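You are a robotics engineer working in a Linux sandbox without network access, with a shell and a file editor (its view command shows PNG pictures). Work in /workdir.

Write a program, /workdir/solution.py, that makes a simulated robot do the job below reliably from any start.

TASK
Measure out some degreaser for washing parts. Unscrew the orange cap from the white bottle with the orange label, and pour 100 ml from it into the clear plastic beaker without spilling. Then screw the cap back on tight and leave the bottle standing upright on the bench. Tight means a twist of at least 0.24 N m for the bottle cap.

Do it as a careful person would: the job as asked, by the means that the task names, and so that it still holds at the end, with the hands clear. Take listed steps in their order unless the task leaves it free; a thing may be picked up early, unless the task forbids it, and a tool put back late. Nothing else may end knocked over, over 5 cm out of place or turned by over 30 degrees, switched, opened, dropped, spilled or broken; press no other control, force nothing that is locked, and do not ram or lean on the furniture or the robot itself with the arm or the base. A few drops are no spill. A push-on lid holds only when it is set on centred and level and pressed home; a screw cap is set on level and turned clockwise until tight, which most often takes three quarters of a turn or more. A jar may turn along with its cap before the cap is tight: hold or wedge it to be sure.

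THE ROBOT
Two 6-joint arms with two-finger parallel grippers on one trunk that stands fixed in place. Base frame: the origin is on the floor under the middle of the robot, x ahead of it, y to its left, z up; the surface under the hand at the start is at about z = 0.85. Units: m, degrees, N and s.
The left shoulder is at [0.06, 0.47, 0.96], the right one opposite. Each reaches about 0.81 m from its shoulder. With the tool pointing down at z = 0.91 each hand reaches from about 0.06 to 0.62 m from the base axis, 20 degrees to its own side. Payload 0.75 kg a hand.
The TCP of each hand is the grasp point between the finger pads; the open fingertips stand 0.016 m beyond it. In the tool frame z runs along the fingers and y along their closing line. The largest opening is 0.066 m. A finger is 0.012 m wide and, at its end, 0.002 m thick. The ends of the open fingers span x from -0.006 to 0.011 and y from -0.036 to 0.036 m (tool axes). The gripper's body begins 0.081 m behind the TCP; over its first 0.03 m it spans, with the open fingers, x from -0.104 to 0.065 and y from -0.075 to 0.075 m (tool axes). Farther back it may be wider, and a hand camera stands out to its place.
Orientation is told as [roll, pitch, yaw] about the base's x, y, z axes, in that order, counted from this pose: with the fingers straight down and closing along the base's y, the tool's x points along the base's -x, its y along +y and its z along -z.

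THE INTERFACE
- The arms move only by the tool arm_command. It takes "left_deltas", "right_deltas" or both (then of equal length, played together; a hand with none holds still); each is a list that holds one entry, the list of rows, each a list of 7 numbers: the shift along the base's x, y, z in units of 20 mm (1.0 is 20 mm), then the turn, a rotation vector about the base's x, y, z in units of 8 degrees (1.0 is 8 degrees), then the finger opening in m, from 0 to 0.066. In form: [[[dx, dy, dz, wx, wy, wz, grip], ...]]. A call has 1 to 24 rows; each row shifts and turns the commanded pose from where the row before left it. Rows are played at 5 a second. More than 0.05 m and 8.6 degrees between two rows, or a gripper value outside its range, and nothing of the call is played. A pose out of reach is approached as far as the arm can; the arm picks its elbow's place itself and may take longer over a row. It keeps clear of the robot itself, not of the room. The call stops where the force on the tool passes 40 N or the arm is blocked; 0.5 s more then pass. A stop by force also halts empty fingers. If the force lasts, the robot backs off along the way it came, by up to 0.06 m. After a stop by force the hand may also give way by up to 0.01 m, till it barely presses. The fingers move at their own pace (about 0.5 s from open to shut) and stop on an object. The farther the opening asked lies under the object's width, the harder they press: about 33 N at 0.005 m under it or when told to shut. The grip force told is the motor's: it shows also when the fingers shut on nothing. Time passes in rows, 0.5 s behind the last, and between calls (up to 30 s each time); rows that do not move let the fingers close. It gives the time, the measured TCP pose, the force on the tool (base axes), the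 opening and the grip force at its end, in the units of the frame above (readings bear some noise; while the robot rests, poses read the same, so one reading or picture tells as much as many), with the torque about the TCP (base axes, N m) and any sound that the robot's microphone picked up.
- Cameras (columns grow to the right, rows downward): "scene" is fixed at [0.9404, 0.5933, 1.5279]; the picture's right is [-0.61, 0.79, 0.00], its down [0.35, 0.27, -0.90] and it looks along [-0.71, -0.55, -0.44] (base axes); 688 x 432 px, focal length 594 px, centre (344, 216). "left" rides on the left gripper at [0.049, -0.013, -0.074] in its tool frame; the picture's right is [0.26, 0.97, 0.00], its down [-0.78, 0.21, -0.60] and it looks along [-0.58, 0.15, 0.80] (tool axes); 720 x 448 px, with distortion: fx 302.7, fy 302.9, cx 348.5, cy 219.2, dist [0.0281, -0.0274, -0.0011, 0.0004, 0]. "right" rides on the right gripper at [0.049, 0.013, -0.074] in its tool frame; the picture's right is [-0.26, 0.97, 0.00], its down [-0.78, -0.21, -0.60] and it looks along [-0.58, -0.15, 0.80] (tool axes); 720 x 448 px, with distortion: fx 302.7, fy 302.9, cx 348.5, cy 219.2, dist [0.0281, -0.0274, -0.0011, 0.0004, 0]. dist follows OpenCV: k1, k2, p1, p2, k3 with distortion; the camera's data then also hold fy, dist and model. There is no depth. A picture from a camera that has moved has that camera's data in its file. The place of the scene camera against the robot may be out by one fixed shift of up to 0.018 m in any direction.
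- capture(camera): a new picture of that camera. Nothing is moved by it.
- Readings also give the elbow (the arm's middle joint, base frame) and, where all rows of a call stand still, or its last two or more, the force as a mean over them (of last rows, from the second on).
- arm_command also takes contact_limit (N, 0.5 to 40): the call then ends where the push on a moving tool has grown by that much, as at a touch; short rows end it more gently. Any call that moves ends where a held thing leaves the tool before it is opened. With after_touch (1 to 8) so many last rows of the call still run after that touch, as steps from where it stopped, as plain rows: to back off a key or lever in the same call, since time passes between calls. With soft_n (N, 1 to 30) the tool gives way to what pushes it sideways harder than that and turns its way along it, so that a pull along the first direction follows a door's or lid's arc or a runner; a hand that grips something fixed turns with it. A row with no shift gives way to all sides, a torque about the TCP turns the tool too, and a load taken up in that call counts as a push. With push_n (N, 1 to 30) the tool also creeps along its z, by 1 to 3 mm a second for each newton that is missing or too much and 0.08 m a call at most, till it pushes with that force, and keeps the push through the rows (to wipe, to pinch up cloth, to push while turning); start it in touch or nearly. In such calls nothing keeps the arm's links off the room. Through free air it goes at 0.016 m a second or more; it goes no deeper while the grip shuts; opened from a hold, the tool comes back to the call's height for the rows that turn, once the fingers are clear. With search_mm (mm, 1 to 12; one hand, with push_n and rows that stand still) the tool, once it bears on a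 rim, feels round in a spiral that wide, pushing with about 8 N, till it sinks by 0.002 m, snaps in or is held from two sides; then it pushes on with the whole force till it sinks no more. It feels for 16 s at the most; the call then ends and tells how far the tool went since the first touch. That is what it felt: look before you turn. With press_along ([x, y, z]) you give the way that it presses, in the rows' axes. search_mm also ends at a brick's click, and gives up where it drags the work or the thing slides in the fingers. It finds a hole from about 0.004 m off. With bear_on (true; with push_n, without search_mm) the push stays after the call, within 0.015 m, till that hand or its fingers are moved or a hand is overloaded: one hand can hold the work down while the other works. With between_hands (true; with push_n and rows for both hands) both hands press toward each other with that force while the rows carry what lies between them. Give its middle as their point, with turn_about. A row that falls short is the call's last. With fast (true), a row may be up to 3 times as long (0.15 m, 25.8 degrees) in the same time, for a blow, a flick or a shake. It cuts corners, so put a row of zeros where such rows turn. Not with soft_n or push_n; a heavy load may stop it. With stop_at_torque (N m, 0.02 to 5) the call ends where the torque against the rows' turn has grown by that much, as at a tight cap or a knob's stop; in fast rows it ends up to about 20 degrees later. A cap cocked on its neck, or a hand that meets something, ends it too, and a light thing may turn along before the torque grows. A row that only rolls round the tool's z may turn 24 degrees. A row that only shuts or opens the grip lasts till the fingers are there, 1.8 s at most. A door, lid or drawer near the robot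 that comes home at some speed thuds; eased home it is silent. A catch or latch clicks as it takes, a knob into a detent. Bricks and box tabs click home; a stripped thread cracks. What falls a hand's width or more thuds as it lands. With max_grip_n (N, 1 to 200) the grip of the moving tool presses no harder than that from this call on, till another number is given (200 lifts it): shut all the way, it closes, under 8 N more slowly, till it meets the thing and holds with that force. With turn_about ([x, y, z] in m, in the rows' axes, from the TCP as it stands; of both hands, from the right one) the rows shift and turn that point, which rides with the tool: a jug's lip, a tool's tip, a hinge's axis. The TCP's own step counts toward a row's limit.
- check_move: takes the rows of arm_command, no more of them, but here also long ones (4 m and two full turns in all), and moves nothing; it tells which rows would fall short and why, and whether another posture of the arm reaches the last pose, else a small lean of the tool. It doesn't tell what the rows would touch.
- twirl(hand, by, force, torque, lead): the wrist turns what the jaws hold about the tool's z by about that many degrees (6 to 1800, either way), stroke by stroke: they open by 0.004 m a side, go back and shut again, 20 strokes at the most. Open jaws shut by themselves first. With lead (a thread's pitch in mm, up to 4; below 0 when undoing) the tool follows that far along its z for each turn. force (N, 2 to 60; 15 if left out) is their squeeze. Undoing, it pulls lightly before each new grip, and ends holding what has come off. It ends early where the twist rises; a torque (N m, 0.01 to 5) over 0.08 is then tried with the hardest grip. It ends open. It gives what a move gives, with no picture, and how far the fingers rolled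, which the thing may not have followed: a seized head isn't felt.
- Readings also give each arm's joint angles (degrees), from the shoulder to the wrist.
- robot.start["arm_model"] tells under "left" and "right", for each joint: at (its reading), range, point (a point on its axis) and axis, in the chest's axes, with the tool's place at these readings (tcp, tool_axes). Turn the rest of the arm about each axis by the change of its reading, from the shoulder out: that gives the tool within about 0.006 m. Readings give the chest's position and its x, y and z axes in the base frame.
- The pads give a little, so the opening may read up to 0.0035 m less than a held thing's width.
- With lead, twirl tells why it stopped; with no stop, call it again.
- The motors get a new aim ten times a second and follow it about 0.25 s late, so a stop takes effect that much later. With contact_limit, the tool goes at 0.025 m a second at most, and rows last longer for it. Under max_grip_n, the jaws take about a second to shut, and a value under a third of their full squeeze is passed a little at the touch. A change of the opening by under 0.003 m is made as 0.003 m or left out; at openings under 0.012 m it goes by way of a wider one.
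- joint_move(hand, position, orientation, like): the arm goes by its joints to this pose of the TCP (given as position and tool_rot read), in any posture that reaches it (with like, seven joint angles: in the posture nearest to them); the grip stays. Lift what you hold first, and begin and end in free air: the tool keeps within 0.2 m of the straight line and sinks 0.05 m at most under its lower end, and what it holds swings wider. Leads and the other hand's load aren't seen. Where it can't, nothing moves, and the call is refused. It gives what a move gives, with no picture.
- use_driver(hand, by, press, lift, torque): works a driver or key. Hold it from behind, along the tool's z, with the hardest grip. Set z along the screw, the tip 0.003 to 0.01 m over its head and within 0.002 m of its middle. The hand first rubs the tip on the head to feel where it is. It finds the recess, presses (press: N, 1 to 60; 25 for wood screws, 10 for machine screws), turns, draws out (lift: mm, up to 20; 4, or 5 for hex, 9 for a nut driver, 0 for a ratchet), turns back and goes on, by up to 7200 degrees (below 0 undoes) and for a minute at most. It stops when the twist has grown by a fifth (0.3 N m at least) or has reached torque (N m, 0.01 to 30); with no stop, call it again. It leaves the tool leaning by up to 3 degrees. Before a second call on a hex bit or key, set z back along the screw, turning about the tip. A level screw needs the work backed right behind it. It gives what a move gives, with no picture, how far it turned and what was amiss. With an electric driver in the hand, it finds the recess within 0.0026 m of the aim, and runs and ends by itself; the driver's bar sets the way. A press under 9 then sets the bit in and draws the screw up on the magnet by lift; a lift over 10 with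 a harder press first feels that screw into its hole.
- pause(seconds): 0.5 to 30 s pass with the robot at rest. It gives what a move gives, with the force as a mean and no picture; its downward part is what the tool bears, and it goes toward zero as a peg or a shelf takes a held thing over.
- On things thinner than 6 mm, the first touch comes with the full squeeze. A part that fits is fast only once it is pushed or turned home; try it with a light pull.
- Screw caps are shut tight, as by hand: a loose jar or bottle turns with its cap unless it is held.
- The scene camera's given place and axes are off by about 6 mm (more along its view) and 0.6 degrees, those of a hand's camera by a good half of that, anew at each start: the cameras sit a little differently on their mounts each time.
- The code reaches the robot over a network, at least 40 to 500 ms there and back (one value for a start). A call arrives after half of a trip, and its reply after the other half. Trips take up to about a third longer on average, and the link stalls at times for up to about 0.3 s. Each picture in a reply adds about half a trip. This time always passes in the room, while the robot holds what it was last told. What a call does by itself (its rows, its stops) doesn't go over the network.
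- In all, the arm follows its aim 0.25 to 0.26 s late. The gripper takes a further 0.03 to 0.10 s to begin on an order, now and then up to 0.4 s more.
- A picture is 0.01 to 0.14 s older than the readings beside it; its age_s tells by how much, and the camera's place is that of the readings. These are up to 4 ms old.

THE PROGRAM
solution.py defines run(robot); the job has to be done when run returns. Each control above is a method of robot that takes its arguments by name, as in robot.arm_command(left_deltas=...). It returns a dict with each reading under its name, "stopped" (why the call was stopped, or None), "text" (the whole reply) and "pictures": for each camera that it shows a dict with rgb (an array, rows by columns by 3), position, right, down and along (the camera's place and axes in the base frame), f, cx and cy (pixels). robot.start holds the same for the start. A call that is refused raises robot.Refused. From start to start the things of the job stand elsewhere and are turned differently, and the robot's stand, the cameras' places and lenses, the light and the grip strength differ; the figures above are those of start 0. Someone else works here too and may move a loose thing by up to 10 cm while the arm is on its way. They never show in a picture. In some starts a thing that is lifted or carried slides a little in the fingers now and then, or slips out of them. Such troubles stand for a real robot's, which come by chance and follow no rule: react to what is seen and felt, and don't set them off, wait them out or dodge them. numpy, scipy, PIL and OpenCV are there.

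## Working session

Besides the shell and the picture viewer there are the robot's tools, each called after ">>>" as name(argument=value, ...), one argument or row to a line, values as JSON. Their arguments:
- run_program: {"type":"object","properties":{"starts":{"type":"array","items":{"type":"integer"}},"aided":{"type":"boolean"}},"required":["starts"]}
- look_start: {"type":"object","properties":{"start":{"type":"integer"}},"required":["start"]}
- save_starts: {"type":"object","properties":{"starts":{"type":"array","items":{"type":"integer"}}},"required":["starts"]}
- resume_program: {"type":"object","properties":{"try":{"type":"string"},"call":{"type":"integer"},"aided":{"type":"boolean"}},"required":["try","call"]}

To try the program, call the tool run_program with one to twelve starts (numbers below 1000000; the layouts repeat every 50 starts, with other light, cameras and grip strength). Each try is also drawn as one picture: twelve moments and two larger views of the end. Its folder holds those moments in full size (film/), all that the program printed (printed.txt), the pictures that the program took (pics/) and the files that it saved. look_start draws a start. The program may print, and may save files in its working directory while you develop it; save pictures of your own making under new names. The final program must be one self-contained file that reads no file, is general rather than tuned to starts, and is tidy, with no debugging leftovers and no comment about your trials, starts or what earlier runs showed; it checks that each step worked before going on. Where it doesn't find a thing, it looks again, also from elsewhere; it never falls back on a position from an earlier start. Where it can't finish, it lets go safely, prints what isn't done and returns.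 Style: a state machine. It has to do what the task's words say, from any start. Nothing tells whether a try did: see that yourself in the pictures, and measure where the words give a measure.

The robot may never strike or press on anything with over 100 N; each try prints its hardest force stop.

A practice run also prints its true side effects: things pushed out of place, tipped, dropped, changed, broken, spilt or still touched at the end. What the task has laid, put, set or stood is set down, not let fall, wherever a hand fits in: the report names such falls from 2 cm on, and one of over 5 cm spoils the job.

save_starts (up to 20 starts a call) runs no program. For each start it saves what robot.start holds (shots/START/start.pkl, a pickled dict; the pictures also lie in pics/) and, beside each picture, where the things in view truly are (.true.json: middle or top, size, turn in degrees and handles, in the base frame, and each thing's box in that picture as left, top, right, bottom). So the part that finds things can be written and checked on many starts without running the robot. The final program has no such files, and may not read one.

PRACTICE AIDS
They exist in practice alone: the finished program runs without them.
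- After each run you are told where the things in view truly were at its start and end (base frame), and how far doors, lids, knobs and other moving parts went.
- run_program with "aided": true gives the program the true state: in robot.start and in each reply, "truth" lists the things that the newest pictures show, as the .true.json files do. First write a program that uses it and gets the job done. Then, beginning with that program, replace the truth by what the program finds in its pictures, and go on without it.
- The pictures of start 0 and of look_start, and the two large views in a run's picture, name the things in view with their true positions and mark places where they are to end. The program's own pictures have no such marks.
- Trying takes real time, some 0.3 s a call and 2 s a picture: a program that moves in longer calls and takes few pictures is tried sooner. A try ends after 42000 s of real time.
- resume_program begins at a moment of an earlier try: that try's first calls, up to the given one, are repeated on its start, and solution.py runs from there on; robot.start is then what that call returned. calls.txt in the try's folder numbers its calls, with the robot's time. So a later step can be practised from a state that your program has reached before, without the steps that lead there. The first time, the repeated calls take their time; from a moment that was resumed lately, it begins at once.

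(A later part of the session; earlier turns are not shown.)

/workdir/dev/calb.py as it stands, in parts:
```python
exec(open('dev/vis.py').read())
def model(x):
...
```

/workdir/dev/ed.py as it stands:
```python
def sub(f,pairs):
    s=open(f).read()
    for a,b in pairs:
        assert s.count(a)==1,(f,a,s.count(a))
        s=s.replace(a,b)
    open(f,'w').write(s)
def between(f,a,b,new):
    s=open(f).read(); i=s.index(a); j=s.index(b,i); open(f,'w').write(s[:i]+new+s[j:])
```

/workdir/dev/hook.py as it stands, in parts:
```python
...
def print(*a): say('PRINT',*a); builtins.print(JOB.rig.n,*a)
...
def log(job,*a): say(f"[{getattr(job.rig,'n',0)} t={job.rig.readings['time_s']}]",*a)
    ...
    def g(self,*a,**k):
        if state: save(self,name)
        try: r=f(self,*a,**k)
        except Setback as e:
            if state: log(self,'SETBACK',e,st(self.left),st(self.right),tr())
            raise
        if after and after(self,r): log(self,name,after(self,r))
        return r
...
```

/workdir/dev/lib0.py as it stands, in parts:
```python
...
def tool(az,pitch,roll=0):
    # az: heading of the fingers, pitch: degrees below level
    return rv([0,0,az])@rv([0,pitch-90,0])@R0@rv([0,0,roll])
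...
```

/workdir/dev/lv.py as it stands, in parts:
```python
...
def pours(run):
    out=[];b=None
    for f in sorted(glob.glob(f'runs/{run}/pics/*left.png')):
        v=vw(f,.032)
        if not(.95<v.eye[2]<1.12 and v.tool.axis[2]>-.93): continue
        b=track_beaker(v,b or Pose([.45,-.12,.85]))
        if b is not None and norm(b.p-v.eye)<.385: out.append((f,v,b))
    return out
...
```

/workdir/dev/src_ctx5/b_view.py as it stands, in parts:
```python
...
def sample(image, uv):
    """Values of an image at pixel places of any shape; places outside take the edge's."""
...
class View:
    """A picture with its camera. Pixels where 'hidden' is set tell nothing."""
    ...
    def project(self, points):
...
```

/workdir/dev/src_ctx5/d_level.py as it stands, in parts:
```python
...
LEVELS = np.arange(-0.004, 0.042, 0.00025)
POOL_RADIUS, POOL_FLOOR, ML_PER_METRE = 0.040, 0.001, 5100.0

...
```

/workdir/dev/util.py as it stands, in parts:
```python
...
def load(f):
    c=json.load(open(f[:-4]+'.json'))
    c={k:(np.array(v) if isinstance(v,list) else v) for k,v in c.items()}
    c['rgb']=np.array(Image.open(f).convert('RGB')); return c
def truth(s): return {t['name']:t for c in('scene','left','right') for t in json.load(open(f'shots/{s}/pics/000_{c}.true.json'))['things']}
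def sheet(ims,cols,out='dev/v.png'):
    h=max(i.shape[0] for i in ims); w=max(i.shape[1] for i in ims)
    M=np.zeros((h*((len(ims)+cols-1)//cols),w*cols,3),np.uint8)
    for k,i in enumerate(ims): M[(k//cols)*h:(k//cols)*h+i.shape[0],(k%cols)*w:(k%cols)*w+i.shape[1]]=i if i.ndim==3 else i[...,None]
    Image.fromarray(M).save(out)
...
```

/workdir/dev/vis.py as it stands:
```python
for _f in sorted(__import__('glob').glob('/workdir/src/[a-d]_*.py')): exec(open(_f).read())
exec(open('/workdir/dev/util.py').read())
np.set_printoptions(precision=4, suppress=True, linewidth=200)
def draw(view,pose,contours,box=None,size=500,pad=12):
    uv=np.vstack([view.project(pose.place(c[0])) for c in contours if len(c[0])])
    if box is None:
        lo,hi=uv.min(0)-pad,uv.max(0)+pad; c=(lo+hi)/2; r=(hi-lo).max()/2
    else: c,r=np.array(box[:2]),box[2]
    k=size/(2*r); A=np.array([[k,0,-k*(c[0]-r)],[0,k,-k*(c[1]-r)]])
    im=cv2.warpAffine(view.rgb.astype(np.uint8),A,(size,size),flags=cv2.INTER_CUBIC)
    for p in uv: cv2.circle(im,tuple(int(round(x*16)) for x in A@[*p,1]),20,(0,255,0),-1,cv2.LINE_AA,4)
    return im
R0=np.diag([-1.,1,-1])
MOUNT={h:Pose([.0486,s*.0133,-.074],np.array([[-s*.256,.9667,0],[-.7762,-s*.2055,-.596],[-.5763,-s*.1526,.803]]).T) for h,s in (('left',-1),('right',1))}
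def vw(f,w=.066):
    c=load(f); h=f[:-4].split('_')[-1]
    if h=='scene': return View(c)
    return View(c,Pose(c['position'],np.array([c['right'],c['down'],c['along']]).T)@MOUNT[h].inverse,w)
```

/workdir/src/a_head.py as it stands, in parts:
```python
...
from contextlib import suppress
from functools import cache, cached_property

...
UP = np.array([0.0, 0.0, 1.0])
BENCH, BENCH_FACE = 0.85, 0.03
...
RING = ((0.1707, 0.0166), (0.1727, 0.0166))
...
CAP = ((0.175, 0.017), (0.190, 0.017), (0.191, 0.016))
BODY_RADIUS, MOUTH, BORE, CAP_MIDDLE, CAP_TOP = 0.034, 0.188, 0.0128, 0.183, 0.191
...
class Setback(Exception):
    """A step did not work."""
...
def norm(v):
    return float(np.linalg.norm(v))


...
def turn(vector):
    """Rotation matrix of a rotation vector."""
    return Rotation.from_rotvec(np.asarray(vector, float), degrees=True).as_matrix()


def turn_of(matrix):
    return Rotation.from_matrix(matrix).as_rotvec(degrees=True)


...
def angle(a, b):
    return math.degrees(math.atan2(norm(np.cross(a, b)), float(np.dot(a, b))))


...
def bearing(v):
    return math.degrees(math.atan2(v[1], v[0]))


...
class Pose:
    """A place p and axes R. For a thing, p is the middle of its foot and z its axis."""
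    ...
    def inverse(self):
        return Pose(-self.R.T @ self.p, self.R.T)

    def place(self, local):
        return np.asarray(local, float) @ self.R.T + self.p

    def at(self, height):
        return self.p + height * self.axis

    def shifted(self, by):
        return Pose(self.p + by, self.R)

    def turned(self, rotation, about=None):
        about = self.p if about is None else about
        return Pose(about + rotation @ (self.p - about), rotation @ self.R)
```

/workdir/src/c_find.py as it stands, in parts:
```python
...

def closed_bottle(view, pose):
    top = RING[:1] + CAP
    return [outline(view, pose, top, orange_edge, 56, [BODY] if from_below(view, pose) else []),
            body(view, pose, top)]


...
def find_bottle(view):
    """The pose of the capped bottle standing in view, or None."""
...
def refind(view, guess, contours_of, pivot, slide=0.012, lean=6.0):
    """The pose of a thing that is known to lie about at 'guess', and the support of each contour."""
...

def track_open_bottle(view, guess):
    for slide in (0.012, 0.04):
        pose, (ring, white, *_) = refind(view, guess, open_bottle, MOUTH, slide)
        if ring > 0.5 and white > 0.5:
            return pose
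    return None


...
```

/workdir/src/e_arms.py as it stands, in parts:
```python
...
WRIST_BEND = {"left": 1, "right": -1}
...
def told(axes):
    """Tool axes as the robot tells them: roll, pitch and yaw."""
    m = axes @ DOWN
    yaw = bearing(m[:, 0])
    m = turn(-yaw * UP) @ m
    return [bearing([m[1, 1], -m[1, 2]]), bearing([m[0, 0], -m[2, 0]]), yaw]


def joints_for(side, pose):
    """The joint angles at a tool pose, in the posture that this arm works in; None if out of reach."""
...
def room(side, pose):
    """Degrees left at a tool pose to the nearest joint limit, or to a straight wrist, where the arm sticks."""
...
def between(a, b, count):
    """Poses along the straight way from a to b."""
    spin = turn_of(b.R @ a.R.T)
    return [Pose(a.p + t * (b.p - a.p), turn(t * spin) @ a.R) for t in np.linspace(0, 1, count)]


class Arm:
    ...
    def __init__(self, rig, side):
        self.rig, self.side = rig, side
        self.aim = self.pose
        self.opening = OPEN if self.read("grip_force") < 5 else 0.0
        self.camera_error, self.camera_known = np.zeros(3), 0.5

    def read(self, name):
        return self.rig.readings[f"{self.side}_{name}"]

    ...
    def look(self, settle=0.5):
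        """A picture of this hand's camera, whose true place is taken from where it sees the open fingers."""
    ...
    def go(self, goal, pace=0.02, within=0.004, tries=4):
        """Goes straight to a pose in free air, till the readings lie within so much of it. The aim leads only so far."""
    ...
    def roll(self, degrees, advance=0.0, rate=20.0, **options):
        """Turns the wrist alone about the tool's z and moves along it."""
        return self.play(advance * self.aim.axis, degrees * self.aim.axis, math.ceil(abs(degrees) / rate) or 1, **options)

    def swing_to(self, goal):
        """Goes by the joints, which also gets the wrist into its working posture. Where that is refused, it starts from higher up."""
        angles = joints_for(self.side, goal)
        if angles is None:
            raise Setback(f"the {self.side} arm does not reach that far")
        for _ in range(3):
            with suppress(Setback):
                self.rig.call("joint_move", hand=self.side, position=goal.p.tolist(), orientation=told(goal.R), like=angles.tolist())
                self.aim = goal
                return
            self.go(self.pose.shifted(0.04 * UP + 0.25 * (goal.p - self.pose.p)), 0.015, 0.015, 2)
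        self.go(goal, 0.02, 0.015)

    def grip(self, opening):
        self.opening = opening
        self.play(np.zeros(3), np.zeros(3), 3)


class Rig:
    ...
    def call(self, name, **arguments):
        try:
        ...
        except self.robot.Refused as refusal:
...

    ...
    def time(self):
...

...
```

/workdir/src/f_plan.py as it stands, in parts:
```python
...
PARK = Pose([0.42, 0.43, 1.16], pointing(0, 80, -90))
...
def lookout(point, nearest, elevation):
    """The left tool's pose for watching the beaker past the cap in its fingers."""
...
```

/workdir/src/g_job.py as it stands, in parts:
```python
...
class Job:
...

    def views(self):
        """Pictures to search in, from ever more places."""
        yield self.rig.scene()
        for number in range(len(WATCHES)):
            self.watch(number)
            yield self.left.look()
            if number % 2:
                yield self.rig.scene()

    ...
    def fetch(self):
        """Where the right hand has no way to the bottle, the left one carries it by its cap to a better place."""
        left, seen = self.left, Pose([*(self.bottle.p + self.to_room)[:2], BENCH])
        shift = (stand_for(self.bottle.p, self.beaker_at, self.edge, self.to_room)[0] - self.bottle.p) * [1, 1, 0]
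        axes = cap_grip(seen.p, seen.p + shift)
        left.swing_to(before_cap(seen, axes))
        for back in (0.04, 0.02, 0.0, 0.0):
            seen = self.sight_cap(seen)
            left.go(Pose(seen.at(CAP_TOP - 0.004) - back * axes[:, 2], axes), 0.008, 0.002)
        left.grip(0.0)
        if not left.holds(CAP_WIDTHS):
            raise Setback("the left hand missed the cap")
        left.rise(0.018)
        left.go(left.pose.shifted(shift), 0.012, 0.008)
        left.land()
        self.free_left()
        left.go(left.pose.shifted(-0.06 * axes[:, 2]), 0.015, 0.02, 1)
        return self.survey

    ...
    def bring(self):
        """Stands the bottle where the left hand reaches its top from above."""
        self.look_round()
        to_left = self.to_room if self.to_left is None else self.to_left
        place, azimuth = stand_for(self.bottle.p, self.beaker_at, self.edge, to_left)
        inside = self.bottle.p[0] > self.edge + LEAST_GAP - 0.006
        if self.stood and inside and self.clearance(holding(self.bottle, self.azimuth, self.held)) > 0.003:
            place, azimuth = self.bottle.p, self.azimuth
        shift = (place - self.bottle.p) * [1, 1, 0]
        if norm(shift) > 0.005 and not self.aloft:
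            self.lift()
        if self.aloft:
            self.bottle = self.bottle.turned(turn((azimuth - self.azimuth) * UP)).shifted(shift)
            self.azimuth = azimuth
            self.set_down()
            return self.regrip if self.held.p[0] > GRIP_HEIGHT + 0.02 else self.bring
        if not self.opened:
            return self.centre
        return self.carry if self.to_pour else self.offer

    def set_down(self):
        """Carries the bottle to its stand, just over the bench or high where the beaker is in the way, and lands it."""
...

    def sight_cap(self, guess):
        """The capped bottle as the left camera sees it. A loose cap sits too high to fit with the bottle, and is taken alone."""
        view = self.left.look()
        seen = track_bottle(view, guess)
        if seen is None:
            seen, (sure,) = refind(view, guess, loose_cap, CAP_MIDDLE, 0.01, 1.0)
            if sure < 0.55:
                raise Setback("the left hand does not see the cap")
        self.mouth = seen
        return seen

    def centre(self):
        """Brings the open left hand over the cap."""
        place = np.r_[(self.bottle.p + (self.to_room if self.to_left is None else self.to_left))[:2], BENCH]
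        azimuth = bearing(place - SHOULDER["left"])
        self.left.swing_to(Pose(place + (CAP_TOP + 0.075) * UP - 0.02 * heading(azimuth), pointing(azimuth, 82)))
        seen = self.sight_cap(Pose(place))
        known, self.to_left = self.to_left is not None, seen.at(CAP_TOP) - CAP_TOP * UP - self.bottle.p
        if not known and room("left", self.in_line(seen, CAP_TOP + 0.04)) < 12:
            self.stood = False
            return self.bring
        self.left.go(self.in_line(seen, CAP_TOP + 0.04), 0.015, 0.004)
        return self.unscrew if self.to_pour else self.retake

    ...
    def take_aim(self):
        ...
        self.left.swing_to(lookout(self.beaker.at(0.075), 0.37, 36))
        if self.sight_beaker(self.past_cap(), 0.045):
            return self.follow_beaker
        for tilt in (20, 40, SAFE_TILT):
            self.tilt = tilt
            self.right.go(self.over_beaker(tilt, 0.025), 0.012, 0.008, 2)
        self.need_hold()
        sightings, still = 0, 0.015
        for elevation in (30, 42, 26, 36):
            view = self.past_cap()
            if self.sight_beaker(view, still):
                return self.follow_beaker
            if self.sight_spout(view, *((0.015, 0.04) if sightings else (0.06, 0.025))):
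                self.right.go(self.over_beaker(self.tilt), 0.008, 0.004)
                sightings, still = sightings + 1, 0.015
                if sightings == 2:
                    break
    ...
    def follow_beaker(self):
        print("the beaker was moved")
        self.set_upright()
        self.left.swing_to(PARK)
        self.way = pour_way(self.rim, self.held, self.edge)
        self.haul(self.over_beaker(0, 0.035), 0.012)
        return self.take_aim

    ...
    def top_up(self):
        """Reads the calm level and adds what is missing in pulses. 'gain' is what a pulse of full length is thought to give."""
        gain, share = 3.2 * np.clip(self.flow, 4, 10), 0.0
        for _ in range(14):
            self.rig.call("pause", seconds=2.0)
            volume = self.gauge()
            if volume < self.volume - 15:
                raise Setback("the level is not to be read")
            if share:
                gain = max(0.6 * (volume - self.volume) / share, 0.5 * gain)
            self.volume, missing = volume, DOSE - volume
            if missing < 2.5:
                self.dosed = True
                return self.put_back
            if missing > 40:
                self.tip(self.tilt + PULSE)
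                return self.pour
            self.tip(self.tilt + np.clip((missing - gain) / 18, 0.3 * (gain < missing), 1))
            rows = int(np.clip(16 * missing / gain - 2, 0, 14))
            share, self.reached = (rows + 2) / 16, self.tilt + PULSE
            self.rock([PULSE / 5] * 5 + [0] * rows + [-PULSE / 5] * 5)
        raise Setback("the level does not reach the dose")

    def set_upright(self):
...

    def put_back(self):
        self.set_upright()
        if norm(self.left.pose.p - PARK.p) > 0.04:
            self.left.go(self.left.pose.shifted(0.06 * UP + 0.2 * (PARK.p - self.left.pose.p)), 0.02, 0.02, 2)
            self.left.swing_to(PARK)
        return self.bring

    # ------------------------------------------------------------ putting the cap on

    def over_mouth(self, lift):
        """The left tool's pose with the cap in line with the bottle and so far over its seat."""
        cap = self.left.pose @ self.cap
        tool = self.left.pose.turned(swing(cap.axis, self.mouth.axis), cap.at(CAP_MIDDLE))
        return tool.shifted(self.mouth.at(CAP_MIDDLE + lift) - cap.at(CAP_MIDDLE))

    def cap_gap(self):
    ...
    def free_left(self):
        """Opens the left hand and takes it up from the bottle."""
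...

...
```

View /workdir/dev/v.png

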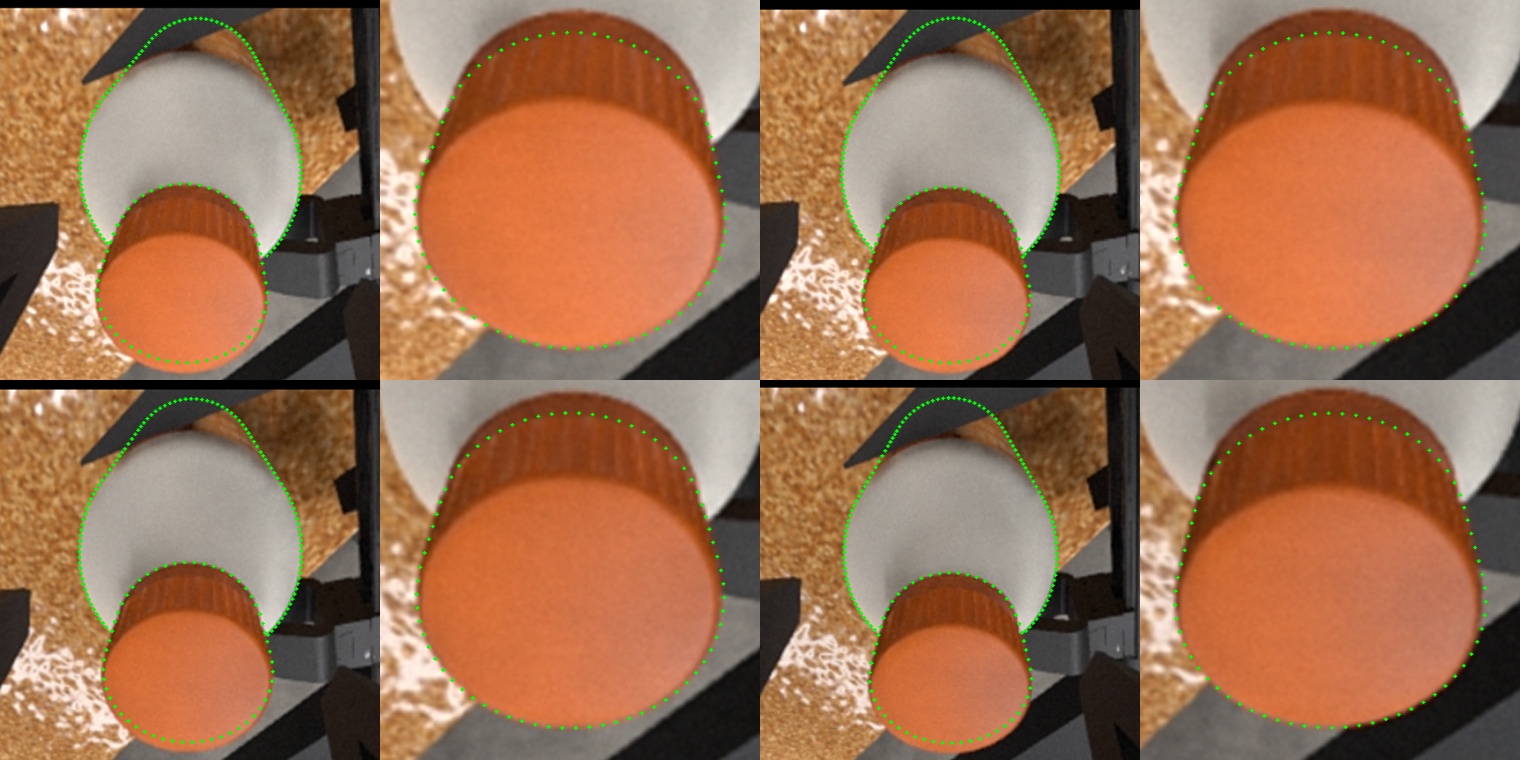

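```bash
cd /workdir; grep -c 'refused' runs/*/log.txt | grep -v ':0' ; ls -d runs/*start9 runs/*start3 runs/*start21 runs/*start26; grep -h -B2 -A3 refused runs/0[0-3]*/log.txt | cut -c1-250 | head -40; cat runs/042_start9/state_105.txt | python -c "
import sys;t=sys.stdin.read();i=t.index(\"'readings'\");print(t[i:])"; sed -n 104,110p runs/042_start9/calls.txt
```

```text
runs/039_start3/log.txt:1
runs/039_start7/log.txt:1
runs/039_start9/log.txt:1
runs/042_start9/log.txt:3
runs/003_start3
runs/004_start3
runs/038_start3
runs/039_start3
runs/039_start9
runs/041_start3
runs/042_start9
[165 t=199.0] gauge tilt 83.7/85.0 V=115.2 off=[ 0.  2. -3.] rim=[ 0.5309 -0.265   0.9409]
== 165 t=199.0 put_back
[177 t=213.5] SETBACK joint_move was refused: it found no way there; nothing moved left p=[ 0.4224 -0.0892  0.9985] aim-p=[ 1.  0. 16.] w=0.0323 q=[58.4, 39.4, 0.0, 51.4, -6.2, 48.7, -92.6] right p=[ 0.5286 -0.2747  1.1014] aim-p=[1. 0. 8.] w=0.063 q
--
[183 t=183.3] gauge tilt 84.7/85.8 V=100.1 off=[-0.  0. -2.] rim=[ 0.5316 -0.0412  0.9476]
== 183 t=183.3 put_back
[196 t=196.2] SETBACK joint_move was refused: it found no way there; nothing moved left p=[0.4039 0.0324 0.9832] aim-p=[ 0. -1. 12.] w=0.0322 q=[57.5, 17.9, 0.0, 90.2, -27.2, 36.5, -60.4] right p=[ 0.5251 -0.049   1.102 ] aim-p=[-2. -1. 15.] w=0.0634
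--
[189 t=271.8] gauge tilt 83.2/85.3 V=100.7 off=[ 1. -1. -1.] rim=[ 0.5374 -0.203   0.9453]
== 189 t=271.8 put_back
[202 t=287.3] SETBACK joint_move was refused: it found no way there; nothing moved left p=[ 0.4148 -0.0963  0.971 ] aim-p=[ 0. -1. 18.] w=0.0323 q=[62.4, 42.8, 0.0, 50.5, -19.7, 50.3, -71.4] right p=[ 0.5282 -0.2176  1.0959] aim-p=[-1.  0. 11.] w=0.0
'readings':{'time_s':145.7,'left_position':[0.4243,0.4297,1.1492],'left_tool_rot':[-8.1,-0.2,90.1],'left_ft_force':[8.3,-1.0,3.4],'left_ft_torque':[0.06,0.2,0.02],'left_gripper_width':0.0323,'left_grip_force':32.7,'left_joint angles':[7.0,-1.6,0.0,75.2,-1.2,98.5,96.7],'left_elbow':[0.1109,0.4639,1.262],'right_position':[0.5323,-0.2273,1.1033],'right_tool_rot':[119.0,-88.7,-124.9],'right_ft_force':[1.7,2.8,0.7],'right_ft_torque':[-0.01,-0.14,-0.37],'right_gripper_width':0.0627,'right_grip_force':32.3,'right_joint angles':[43.9,11.0,0.0,107.3,67.6,-55.6,-53.5],'right_elbow':[0.1431,-0.39,1.2431],'left_mean force':[-11.46,9.56,-10.55],'right_mean force':[-0.8,-1.35,5.56]}}
104 144.7 s arm_command
105 145.7 s arm_command
106 148.3 s arm_command
107 150.6 s arm_command
108 152.4 s arm_command
109 153.3 s arm_command
110 154.3 s arm_command
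ls: cannot access 'runs/*start26': No such file or directory
```

```bash
cd /workdir; for s in 4 0 14 22 7 5; do grep -A30 '^== .* top_up' runs/042_start$s/log.txt | grep gauge | tail -1 | cut -c1-100; done; cat > /tmp/t.py <<'E'
exec(open('dev/vis.py').read())
from collections import Counter
import re,glob
ims=[]
for s in (4,0,14,22,7,5):
    d=f'runs/042_start{s}'
    n=int(re.search(r'== (\d+) \S+ put_back',open(d+'/log.txt').read()).group(1))
    S=eval(open(f'{d}/state_{n}.txt').read()); B=S['job']['beaker']; ce=S['left']['camera_error']
    P=np.array(S['readings']['left_position'])
    fs=[f for f in sorted(glob.glob(d+'/pics/*left.png')) if norm(vw(f).tool.p-P)<.003]
    f=fs[-1]; v=vw(f); c=load(f); c['position']=c['position']+v.tool.R@ce; v=View(c,v.tool,.032)
    # unwrap whole wall
    az=bearing(B.inverse.place(v.eye)); a=np.radians(az+np.arange(-180,180,.5)); h=np.arange(.095,-.005,-.00033)[:,None]
    pts=np.stack(np.broadcast_arrays(.0415*np.cos(a),.0415*np.sin(a),h),-1)
    im=sample(v.rgb,v.project(B.place(pts))).astype(np.uint8).copy()
    for k in range(0,10): y=int((.095-k*.01)/.00033); cv2.line(im,(0,y),(12,y),(0,255,0)); cv2.putText(im,str(10*k),(14,y+4),0,.35,(0,255,0))
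    ims.append(im)
sheet(ims,2)
E
python /tmp/t.py
```

```text
[167 t=197.9] gauge tilt 85.6/86.8 V=96.1 sup=[0.93 0.86 0.72] cap=[-0.4 -0.   1.4] edge=0.0150 off=
[201 t=299.3] gauge tilt 82.8/82.9 V=93.9 sup=[0.94 0.97 0.58] cap=[-2.   1.2  4.2] edge=0.0175 off=
[168 t=218.0] gauge tilt 79.3/80.7 V=93.2 sup=[0.98 0.95 0.99] cap=[-1.3  0.6  1.8] edge=0.0180 off=
[214 t=258.7] gauge tilt 89.3/90.0 V=97.6 sup=[0.93 0.86 0.98] cap=[-0.8  0.7  4.4] edge=0.0206 off=
[179 t=215.1] gauge tilt 85.3/85.6 V=95.2 sup=[0.97 1.   0.92] cap=[-0.8  0.1  3.1] edge=0.0199 off=
[168 t=262.6] gauge tilt 77.8/78.1 V=98.1 sup=[0.9  0.96 0.71] cap=[-1.6  0.   4.6] edge=0.0176 off=
```

View /workdir/dev/v.png

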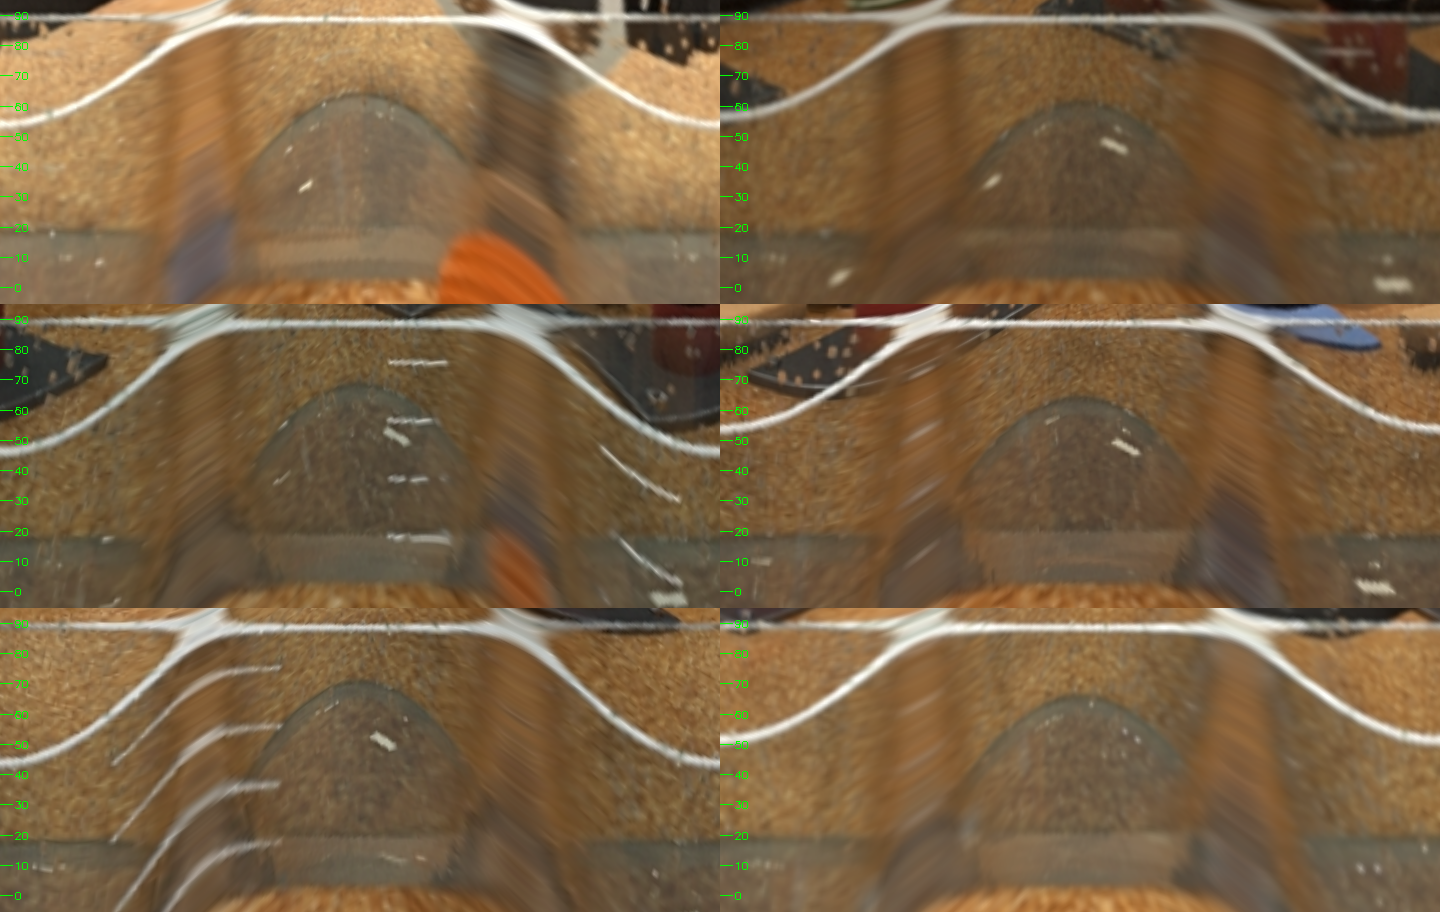

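```bash
cd /workdir; rm -rf dev/src_ctx6; cp -r src dev/src_ctx6; cat > /tmp/e.py <<'E'
exec(open('dev/ed.py').read())
sub('src/a_head.py',[("import cache, cached_property","import cache, cached_property, partial")])
sub('src/c_find.py',[('''def closed_bottle(view, pose):
    top = RING[:1] + CAP
''','''def closed_bottle(view, pose, play=0.0):
    top = RING[:1] + tuple((height + play, radius) for height, radius in CAP)
'''),
('''def track_open_bottle(''','''def track_cap(view, guess):
    """The bottle as its cap would close it: a loose cap stands higher on the neck, and the pose is raised with it."""
    fits = []
    for play in (0.0, 0.002, 0.004):
        pose, (cap, white) = refind(view, guess, partial(closed_bottle, play=play), CAP_MIDDLE, 0.015)
        fits.append((cap * (white > 0.6), play, pose.shifted(play * pose.axis)))
        if fits[-1][0] > 0.93:
            break
    sure, _, pose = max(fits)
    return pose if sure > 0.75 else find_bottle(view) or (pose if sure > 0.55 else None)


def track_open_bottle(''')])
sub('src/d_level.py',[("0.040, 0.001, 5100.0","0.040, 0.0015, 5100.0")])
between('src/e_arms.py','    def swing_to(','    def grip(','''    def swing_to(self, goal):
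        """Goes by the joints, which also gets the wrist into its working posture. Where that is refused, it goes straight."""
        angles = joints_for(self.side, goal)
        if angles is None:
            raise Setback(f"the {self.side} arm does not reach that far")
        try:
            self.rig.call("joint_move", hand=self.side, position=goal.p.tolist(), orientation=told(goal.R), like=angles.tolist())
            self.aim = goal
        except Setback:
            self.roll(WRIST_BEND[self.side] * (self.wrist - angles[6]))
            self.go(goal, 0.02, 0.015)

''')
between('src/g_job.py','    def sight_cap(','    def centre(','''    def sight_cap(self, guess):
        seen = track_cap(self.left.look(), guess)
        if seen is None:
            raise Setback("the left hand does not see the cap")
        self.mouth = seen
        return seen

''')
between('src/g_job.py','    def put_back(','    # ------------------------------------------------------------ putting the cap on','''    def put_back(self):
        self.set_upright()
        self.park()
        return self.bring

''')
sub('src/g_job.py',[('''    def views(self):''','''    def park(self):
        """Takes the left hand to its side, first up and back from what it is close to."""
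        left, way = self.left, PARK.p - self.left.pose.p
        if norm(way) > 0.04:
            with suppress(Setback):
                left.go(left.pose.shifted(0.2 * way + np.clip(1.09 - left.pose.p[2], 0, 0.06) * UP), 0.02, 0.02, 2)
            left.swing_to(PARK)

    def views(self):'''),
('''        self.set_upright()
        self.left.swing_to(PARK)
        self.way =''','''        self.set_upright()
        self.park()
        self.way ='''),
("if missing < 2.5:","if missing < 2:"),
('''            if self.aloft:
                self.put_back()
                self.set_down()
''','''            if self.aloft:
                self.put_back()
        with suppress(Setback):
            if self.aloft:
                self.set_down()
'''),
('''            self.free_left()
            self.left.swing_to(PARK)
''','''            self.free_left()
            self.park()
''')])
E
python /tmp/e.py; cat > /tmp/t.py <<'E'
exec(open('dev/vis.py').read())
from collections import Counter
import re,glob,time
for d in sorted(glob.glob('runs/042_*')):
    L=open(d+'/log.txt').read()
    for m in re.finditer(r'== (\d+) \S+ (retake|unscrew)',L):
        n=int(m.group(1)); S=eval(open(f'{d}/state_{n}.txt').read()); g=S['job']['mouth']; ce=S['left']['camera_error']
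        calls=[l.split() for l in open(d+'/calls.txt')]
        k=0
        for f in sorted(glob.glob(d+'/pics/*left.png')):
            v=vw(f)
            if norm(v.tool.p-g.at(CAP_TOP))<.012 and abs(joints if 0 else 0)==0:
                c=load(f); c['position']=c['position']+v.tool.R@ce; v=View(c,v.tool,.0657)
                if angle(v.tool.R[:,0],(Pose(S['readings']['left_position'],Rotation.from_euler('xyz',S['readings']['left_tool_rot'],degrees=True).as_matrix()@R0)).R[:,0])>40 or m.group(2)!='retake': continue
                if int(f.split('/')[-1][:3])<n: continue
                t=time.time(); out=[]
                for play in (0,.002,.004,.006):
                    p,s=refind(v,g,partial(closed_bottle,play=play),CAP_MIDDLE,.015); out.append(f"{s[0]:.2f}/{s[1]:.2f} {np.round(v.tool.inverse.place(p.at(CAP_TOP+play))*1000,1)}")
                print(f[9:],*out,f'{time.time()-t:.1f}s')
E
python /tmp/t.py
```

```text
start2/pics/246_left.png 0.50/0.76 [ 0.  -0.7  6.3] 0.60/0.76 [ 0.  -0.7  3.8] 0.79/0.75 [-0.2 -0.5  3.1] 0.58/0.58 [ 0.2 -0.9  2.8] 1.9s
start2/pics/250_left.png 0.59/0.79 [-1.3 -5.8  5.4] 0.77/0.79 [-1.4 -5.8  3. ] 0.97/0.79 [-1.6 -5.8  2.2] 0.79/0.61 [-1.6 -5.9  2.1] 1.9s
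start2/pics/259_left.png 0.59/0.76 [-0.9 -0.5  5. ] 0.74/0.76 [-1.  -0.5  2.7] 0.98/0.77 [-1.2 -0.5  1.8] 0.85/0.51 [-1.3 -0.5  2. ] 2.0s
start2/pics/267_left.png 0.58/0.78 [ 0.7 -0.1  8.2] 0.79/0.79 [ 0.6 -0.2  5.9] 0.97/0.80 [ 0.4 -0.1  5.2] 0.45/0.77 [ 2.9 -1.7  2.4] 1.9s
start2/pics/276_left.png 0.56/0.76 [-3.   0.7  5.5] 0.71/0.76 [-3.   0.7  3.2] 0.94/0.76 [-3.3  0.8  2.3] 0.85/0.48 [-3.7  0.8  2.8] 2.0s
start4/pics/243_left.png 0.47/0.76 [ 0.3 -1.1  6.2] 0.52/0.76 [ 0.5 -1.2  3.8] 0.78/0.75 [ 0.4 -1.1  1.8] 0.77/0.69 [ 0.2 -0.9  1.6] 2.9s
start4/pics/268_left.png 0.69/0.79 [-2.1  0.6 -4.9] 0.99/0.80 [-2.3  0.7 -6.3] 0.94/0.59 [-2.7  0.8 -5.9] 0.53/0.80 [ -2.2   0.7 -10.6] 2.3s
start4/pics/272_left.png 0.70/0.80 [ 0.4 -0.8  3.2] 0.96/0.81 [ 0.3 -0.8  2.2] 0.82/0.59 [ 0.3 -0.9  2.2] 0.48/0.79 [ 0.4 -0.8 -2.3] 2.0s
start6/pics/258_left.png 0.47/0.78 [-0.5 -1.2  6.9] 0.48/0.79 [-0.5 -1.2  4.8] 0.78/0.78 [-0.4 -1.1  2.5] 0.78/0.73 [-0.7 -0.8  2.3] 2.3s
start6/pics/284_left.png 0.97/0.84 [-3.6 -6.6  2.8] 0.98/0.71 [-3.8 -6.5  2.7] 0.52/0.85 [-3.5 -6.6 -0.9] 0.51/0.86 [-3.4 -6.6 -3. ] 2.5s
start6/pics/292_left.png 0.97/0.85 [-0.5 -2.4  2.5] 0.98/0.72 [-0.7 -2.3  2.4] 0.75/0.63 [-0.4 -2.5  2.2] 0.51/0.84 [-0.5 -2.4 -3.1] 2.1s
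start6/pics/301_left.png 0.98/0.83 [-0.  -1.1 -0.9] 0.98/0.78 [-0.2 -1.  -1.1] 0.49/0.82 [-0.1 -1.  -4.3] 0.49/0.82 [-0.1 -1.  -6.4] 2.3s
start6/pics/309_left.png 0.97/0.85 [ 0.  -1.2  1. ] 0.98/0.78 [-0.1 -1.2  0.7] 0.50/0.84 [-0.  -1.3 -2.6] 0.49/0.84 [-0.  -1.3 -4.7] 2.7s
start7/pics/252_left.png 0.49/0.79 [-0.1 -0.5  5.9] 0.79/0.80 [ 0.1 -0.5  3.2] 0.82/0.78 [-0.3 -0.2  3.1] 0.64/0.66 [-0.2 -0.2  3. ] 1.9s
start7/pics/256_left.png 0.60/0.83 [-1.1 -3.5  6.4] 1.00/0.84 [-1.1 -3.4  3.9] 1.00/0.84 [-1.2 -3.4  3.3] 0.80/0.66 [-1.1 -3.4  3.2] 1.8s
start7/pics/265_left.png 0.60/0.81 [-1.4 -0.2  2.7] 0.81/0.81 [-1.4 -0.2  0.2] 0.99/0.81 [-1.6 -0.1 -0.4] 0.81/0.59 [-1.5 -0.2 -0.5] 2.0s
start7/pics/271_left.png 0.59/0.81 [-0.  -1.2  5.7] 0.98/0.84 [ 0.  -1.2  3.2] 0.98/0.84 [-0.1 -1.2  2.6] 0.78/0.65 [-0.1 -1.2  2.5] 2.3s
```

```bash
cd /workdir; cat > /tmp/t.py <<'E'
import glob
for f in sorted(glob.glob('src/*.py')): exec(open(f).read())
np.set_printoptions(precision=3,suppress=True,linewidth=200)
exec(open('dev/util.py').read())
def straight(a,b):
    qa,qb=joints_for('left',a),joints_for('left',b)
    if qa is None or qb is None: return 'X'
    a=a.turned(turn((qa[6]-qb[6])*a.axis))
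    return f"{min(room('left',p) for p in between(a,b,20)):.0f}({norm(turn_of(b.R@a.R.T)):.0f})"
for s in range(30):
    t=truth(s); b=np.array(t['wash beaker']['centre']); p=Pose([b[0],b[1],BENCH])
    g=lookout(p.at(.075),.37,36); n=lookout(p.at(.035),.27,33)
    c=n.shifted(.2*(PARK.p-n.p)+np.clip(1.09-n.p[2],0,.06)*UP)
    print(s,b[:2],straight(PARK,g),n.p,c.p,round(room('left',c)),straight(c,PARK))
E
python /tmp/t.py; python dev/mock.py 2>&1 | tail -15
```

```text
0 [ 0.512 -0.183] 28(67) [ 0.39  -0.067  0.977] [0.396 0.032 1.074] 43 28(62)
1 [ 0.409 -0.107] 28(62) [0.294 0.016 0.977] [0.319 0.099 1.074] 38 28(66)
2 [ 0.473 -0.075] 28(70) [0.346 0.035 0.977] [0.361 0.114 1.074] 39 28(62)
3 [ 0.523 -0.265] 28(58) [ 0.416 -0.095  0.999] [0.417 0.01  1.091] 46 28(55)
4 [ 0.319 -0.14 ] 28(54) [0.276 0.023 0.977] [0.305 0.104 1.074] 39 28(49)
5 [0.361 0.015] 28(42) [0.264 0.152 0.977] [0.295 0.208 1.074] 38 28(49)
6 [ 0.361 -0.236] 28(68) [ 0.265 -0.098  0.977] [0.296 0.007 1.074] 40 28(72)
7 [ 0.541 -0.056] 28(64) [0.404 0.042 0.977] [0.407 0.12  1.074] 40 28(58)
8 [ 0.399 -0.227] 28(76) [ 0.296 -0.094  0.977] [0.321 0.011 1.074] 41 28(69)
9 [ 0.539 -0.21 ] 28(64) [ 0.416 -0.095  0.977] [0.417 0.01  1.074] 46 28(61)
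10 [ 0.487 -0.203] 28(69) [ 0.37  -0.083  0.977] [0.38  0.02  1.074] 43 28(64)
11 [ 0.463 -0.146] 28(71) [ 0.344 -0.027  0.977] [0.359 0.064 1.074] 40 28(64)
12 [ 0.457 -0.153] 28(72) [ 0.339 -0.033  0.977] [0.355 0.06  1.074] 40 28(65)
13 [ 0.447 -0.133] 28(73) [ 0.329 -0.013  0.977] [0.347 0.075 1.074] 39 28(65)
14 [ 0.499 -0.142] 28(68) [ 0.375 -0.028  0.977] [0.384 0.063 1.074] 41 28(62)
15 [ 0.537 -0.127] 28(65) [ 0.407 -0.02   0.977] [0.41  0.07  1.074] 42 28(60)
16 [ 0.334 -0.157] 28(55) [ 0.262 -0.005  0.977] [0.293 0.082 1.074] 36 28(59)
17 [ 0.408 -0.119] 28(76) [0.294 0.005 0.977] [0.32  0.09  1.074] 38 28(67)
18 [ 0.367 -0.28 ] 28(69) [ 0.273 -0.141  0.977] [ 0.302 -0.027  1.074] 43 28(72)
19 [ 0.347 -0.159] 28(54) [ 0.272 -0.008  0.977] [0.302 0.079 1.074] 36 28(59)
20 [ 0.424 -0.251] 28(73) [ 0.319 -0.12   0.977] [ 0.339 -0.01   1.074] 43 28(68)
21 [ 0.501 -0.259] 28(60) [ 0.403 -0.102  0.988] [0.407 0.004 1.083] 45 28(56)
22 [ 0.496 -0.203] 28(68) [ 0.377 -0.084  0.977] [0.386 0.019 1.074] 43 28(63)
23 [ 0.435 -0.185] 28(73) [ 0.323 -0.059  0.977] [0.342 0.038 1.074] 40 28(67)
24 [ 0.341 -0.096] 28(51) [0.261 0.052 0.977] [0.293 0.128 1.074] 36 28(56)
25 [ 0.457 -0.162] 28(72) [ 0.34  -0.041  0.977] [0.356 0.053 1.074] 40 28(65)
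26 [ 0.577 -0.163] 28(62) [ 0.446 -0.057  0.977] [0.441 0.04  1.074] 45 28(58)
27 [ 0.452 -0.043] 28(72) [0.324 0.067 0.977] [0.344 0.139 1.074] 38 28(62)
28 [ 0.419 -0.214] 28(74) [ 0.312 -0.084  0.977] [0.333 0.018 1.074] 41 28(68)
29 [ 0.441 -0.032] 28(73) [0.314 0.078 0.977] [0.335 0.149 1.074] 38 28(63)
Traceback (most recent call last):
  File "/workdir/dev/mock.py", line 90, in <module>
    W=Robot(b,t['wash beaker']['centre'],f,76+3*(seed%5),seed); out.clear(); run(W)
                                                                             ~~~^^^
  File "<string>", line 1740, in run
  File "<string>", line 1032, in run
  File "<string>", line 1303, in centre
  File "<string>", line 1292, in sight_cap
  File "<string>", line 512, in track_cap
ValueError: too many values to unpack (expected 2)
```

```bash
cd /workdir; sed -i 's/for elevation in (30, 42, 26, 36):/for elevation in (30, 37, 25, 33):/' src/g_job.py; sed -n 55,100p dev/mock.py
```

```text
            if stop_at_torque and s.tw>tw+stop_at_torque: s.aim[h]=s.pose[h]; return s.read('torque')
        if s.inR and s.b.p[2]>BENCH+.005 and angle(s.b.axis,UP)<10:
            if s.fault('slide'): s.inR=s.inR.shifted(-.012*s.inR.axis)
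            if s.b.p[2]<BENCH+.04 and s.fault('drop'): s.inR=None; s.w['right']=0; s.b=Pose([*s.b.p[:2],BENCH]); s.cap=s.b if s.on else s.cap
        if s.inL and not s.on and s.fault('capdrop'): s.inL=None; s.w['left']=0; s.cap=Pose([.4,.3,BENCH-.175])
        if s.fault('move') and not s.V: s.k=s.k.shifted(.06*heading(s.rng.uniform(-170,-10)))
        s.tick(.7); return s.read()
    def pause(s,seconds): s.tick(seconds+.2); return s.read()
    def joint_move(s,hand,position,orientation,like):
        if s.fault('refuse'): raise s.Refused('no way')
        s.step(hand,Pose(position,Rotation.from_euler('xyz',orientation,degrees=True).as_matrix()@DOWN)); s.tick(3); s.up=s.up and hand!='right'; return s.read()
    def capture(s,camera):
        s.tick(.8); r=s.read(); p=s.pose.get(camera); eye=[.94,.59,1.53] if p is None else p.place(CAMERA)
        A=np.eye(3) if p is None else (p.R@np.array([[.256,.9667,0],[-.7762,.2055,-.596],[-.5763,.1526,.803]]).T).T
        r['pictures']={camera:dict(rgb=np.zeros((448,720,3),np.uint8),position=np.array(eye),right=A[0],down=A[1],along=A[2],f=302.,cx=348,cy=219)}; return r
def blind(): return W.fault('blind')
def find_bottle(v): return W.b if W.on and not blind() else None
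def find_beaker(v,near=None): return None if blind() else W.k
def track_beaker(v,g): return None if blind() else W.k
def refind(v,g,model,pivot,slide=0,lean=0):
    if model is loose_cap: return W.cap,[.8]
    n=2 if model is closed_bottle or from_below(v,W.b) else 3
    return (W.k if model is beaker else W.b),[0 if blind() else .9]*n
def camera_error(v,t): return np.zeros(3),.9
def edge_gap(v,foot): return None if blind() else foot.p[0]-W.edge
def wall_tint(v,p): return 0.
def volume_of(t):
    v=W.V+W.rng.gauss(0,5 if angle(W.b.axis,UP)-W.onset-W.V/17>0 else 1); return v if W.V>25 and not blind() else 0.
out=[]
def print(*a): out.append(' '.join(map(str,a)))
import builtins
for name,f in (('none',{}),('slide',{'slide':.08}),('drop',{'drop':.05}),('capdrop',{'capdrop':.02}),('move',{'move':.01}),('blind',{'blind':.02}),('stop',{'stop':.01}),('refuse',{'refuse':.3}),('fetch',{})):
    res=[]
    for seed in range(int(sys.argv[2]) if len(sys.argv)>2 else 4):
        t=truth(seed+3); b=np.array(t['degreaser bottle']['centre']); b=b if name!='fetch' else np.array([.6,.14,0])
        W=Robot(b,t['wash beaker']['centre'],f,76+3*(seed%5),seed); out.clear(); run(W)
        res.append(f"V={W.V:.0f} th={W.thread*W.on:.0f} t={W.t:.0f} n={len(out)-1}"+('' if out[-1].startswith('Done') else ' FAIL '+' | '.join(x[:60] for x in out[-3:])))
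    builtins.print(name,*res,sep='; ')
```

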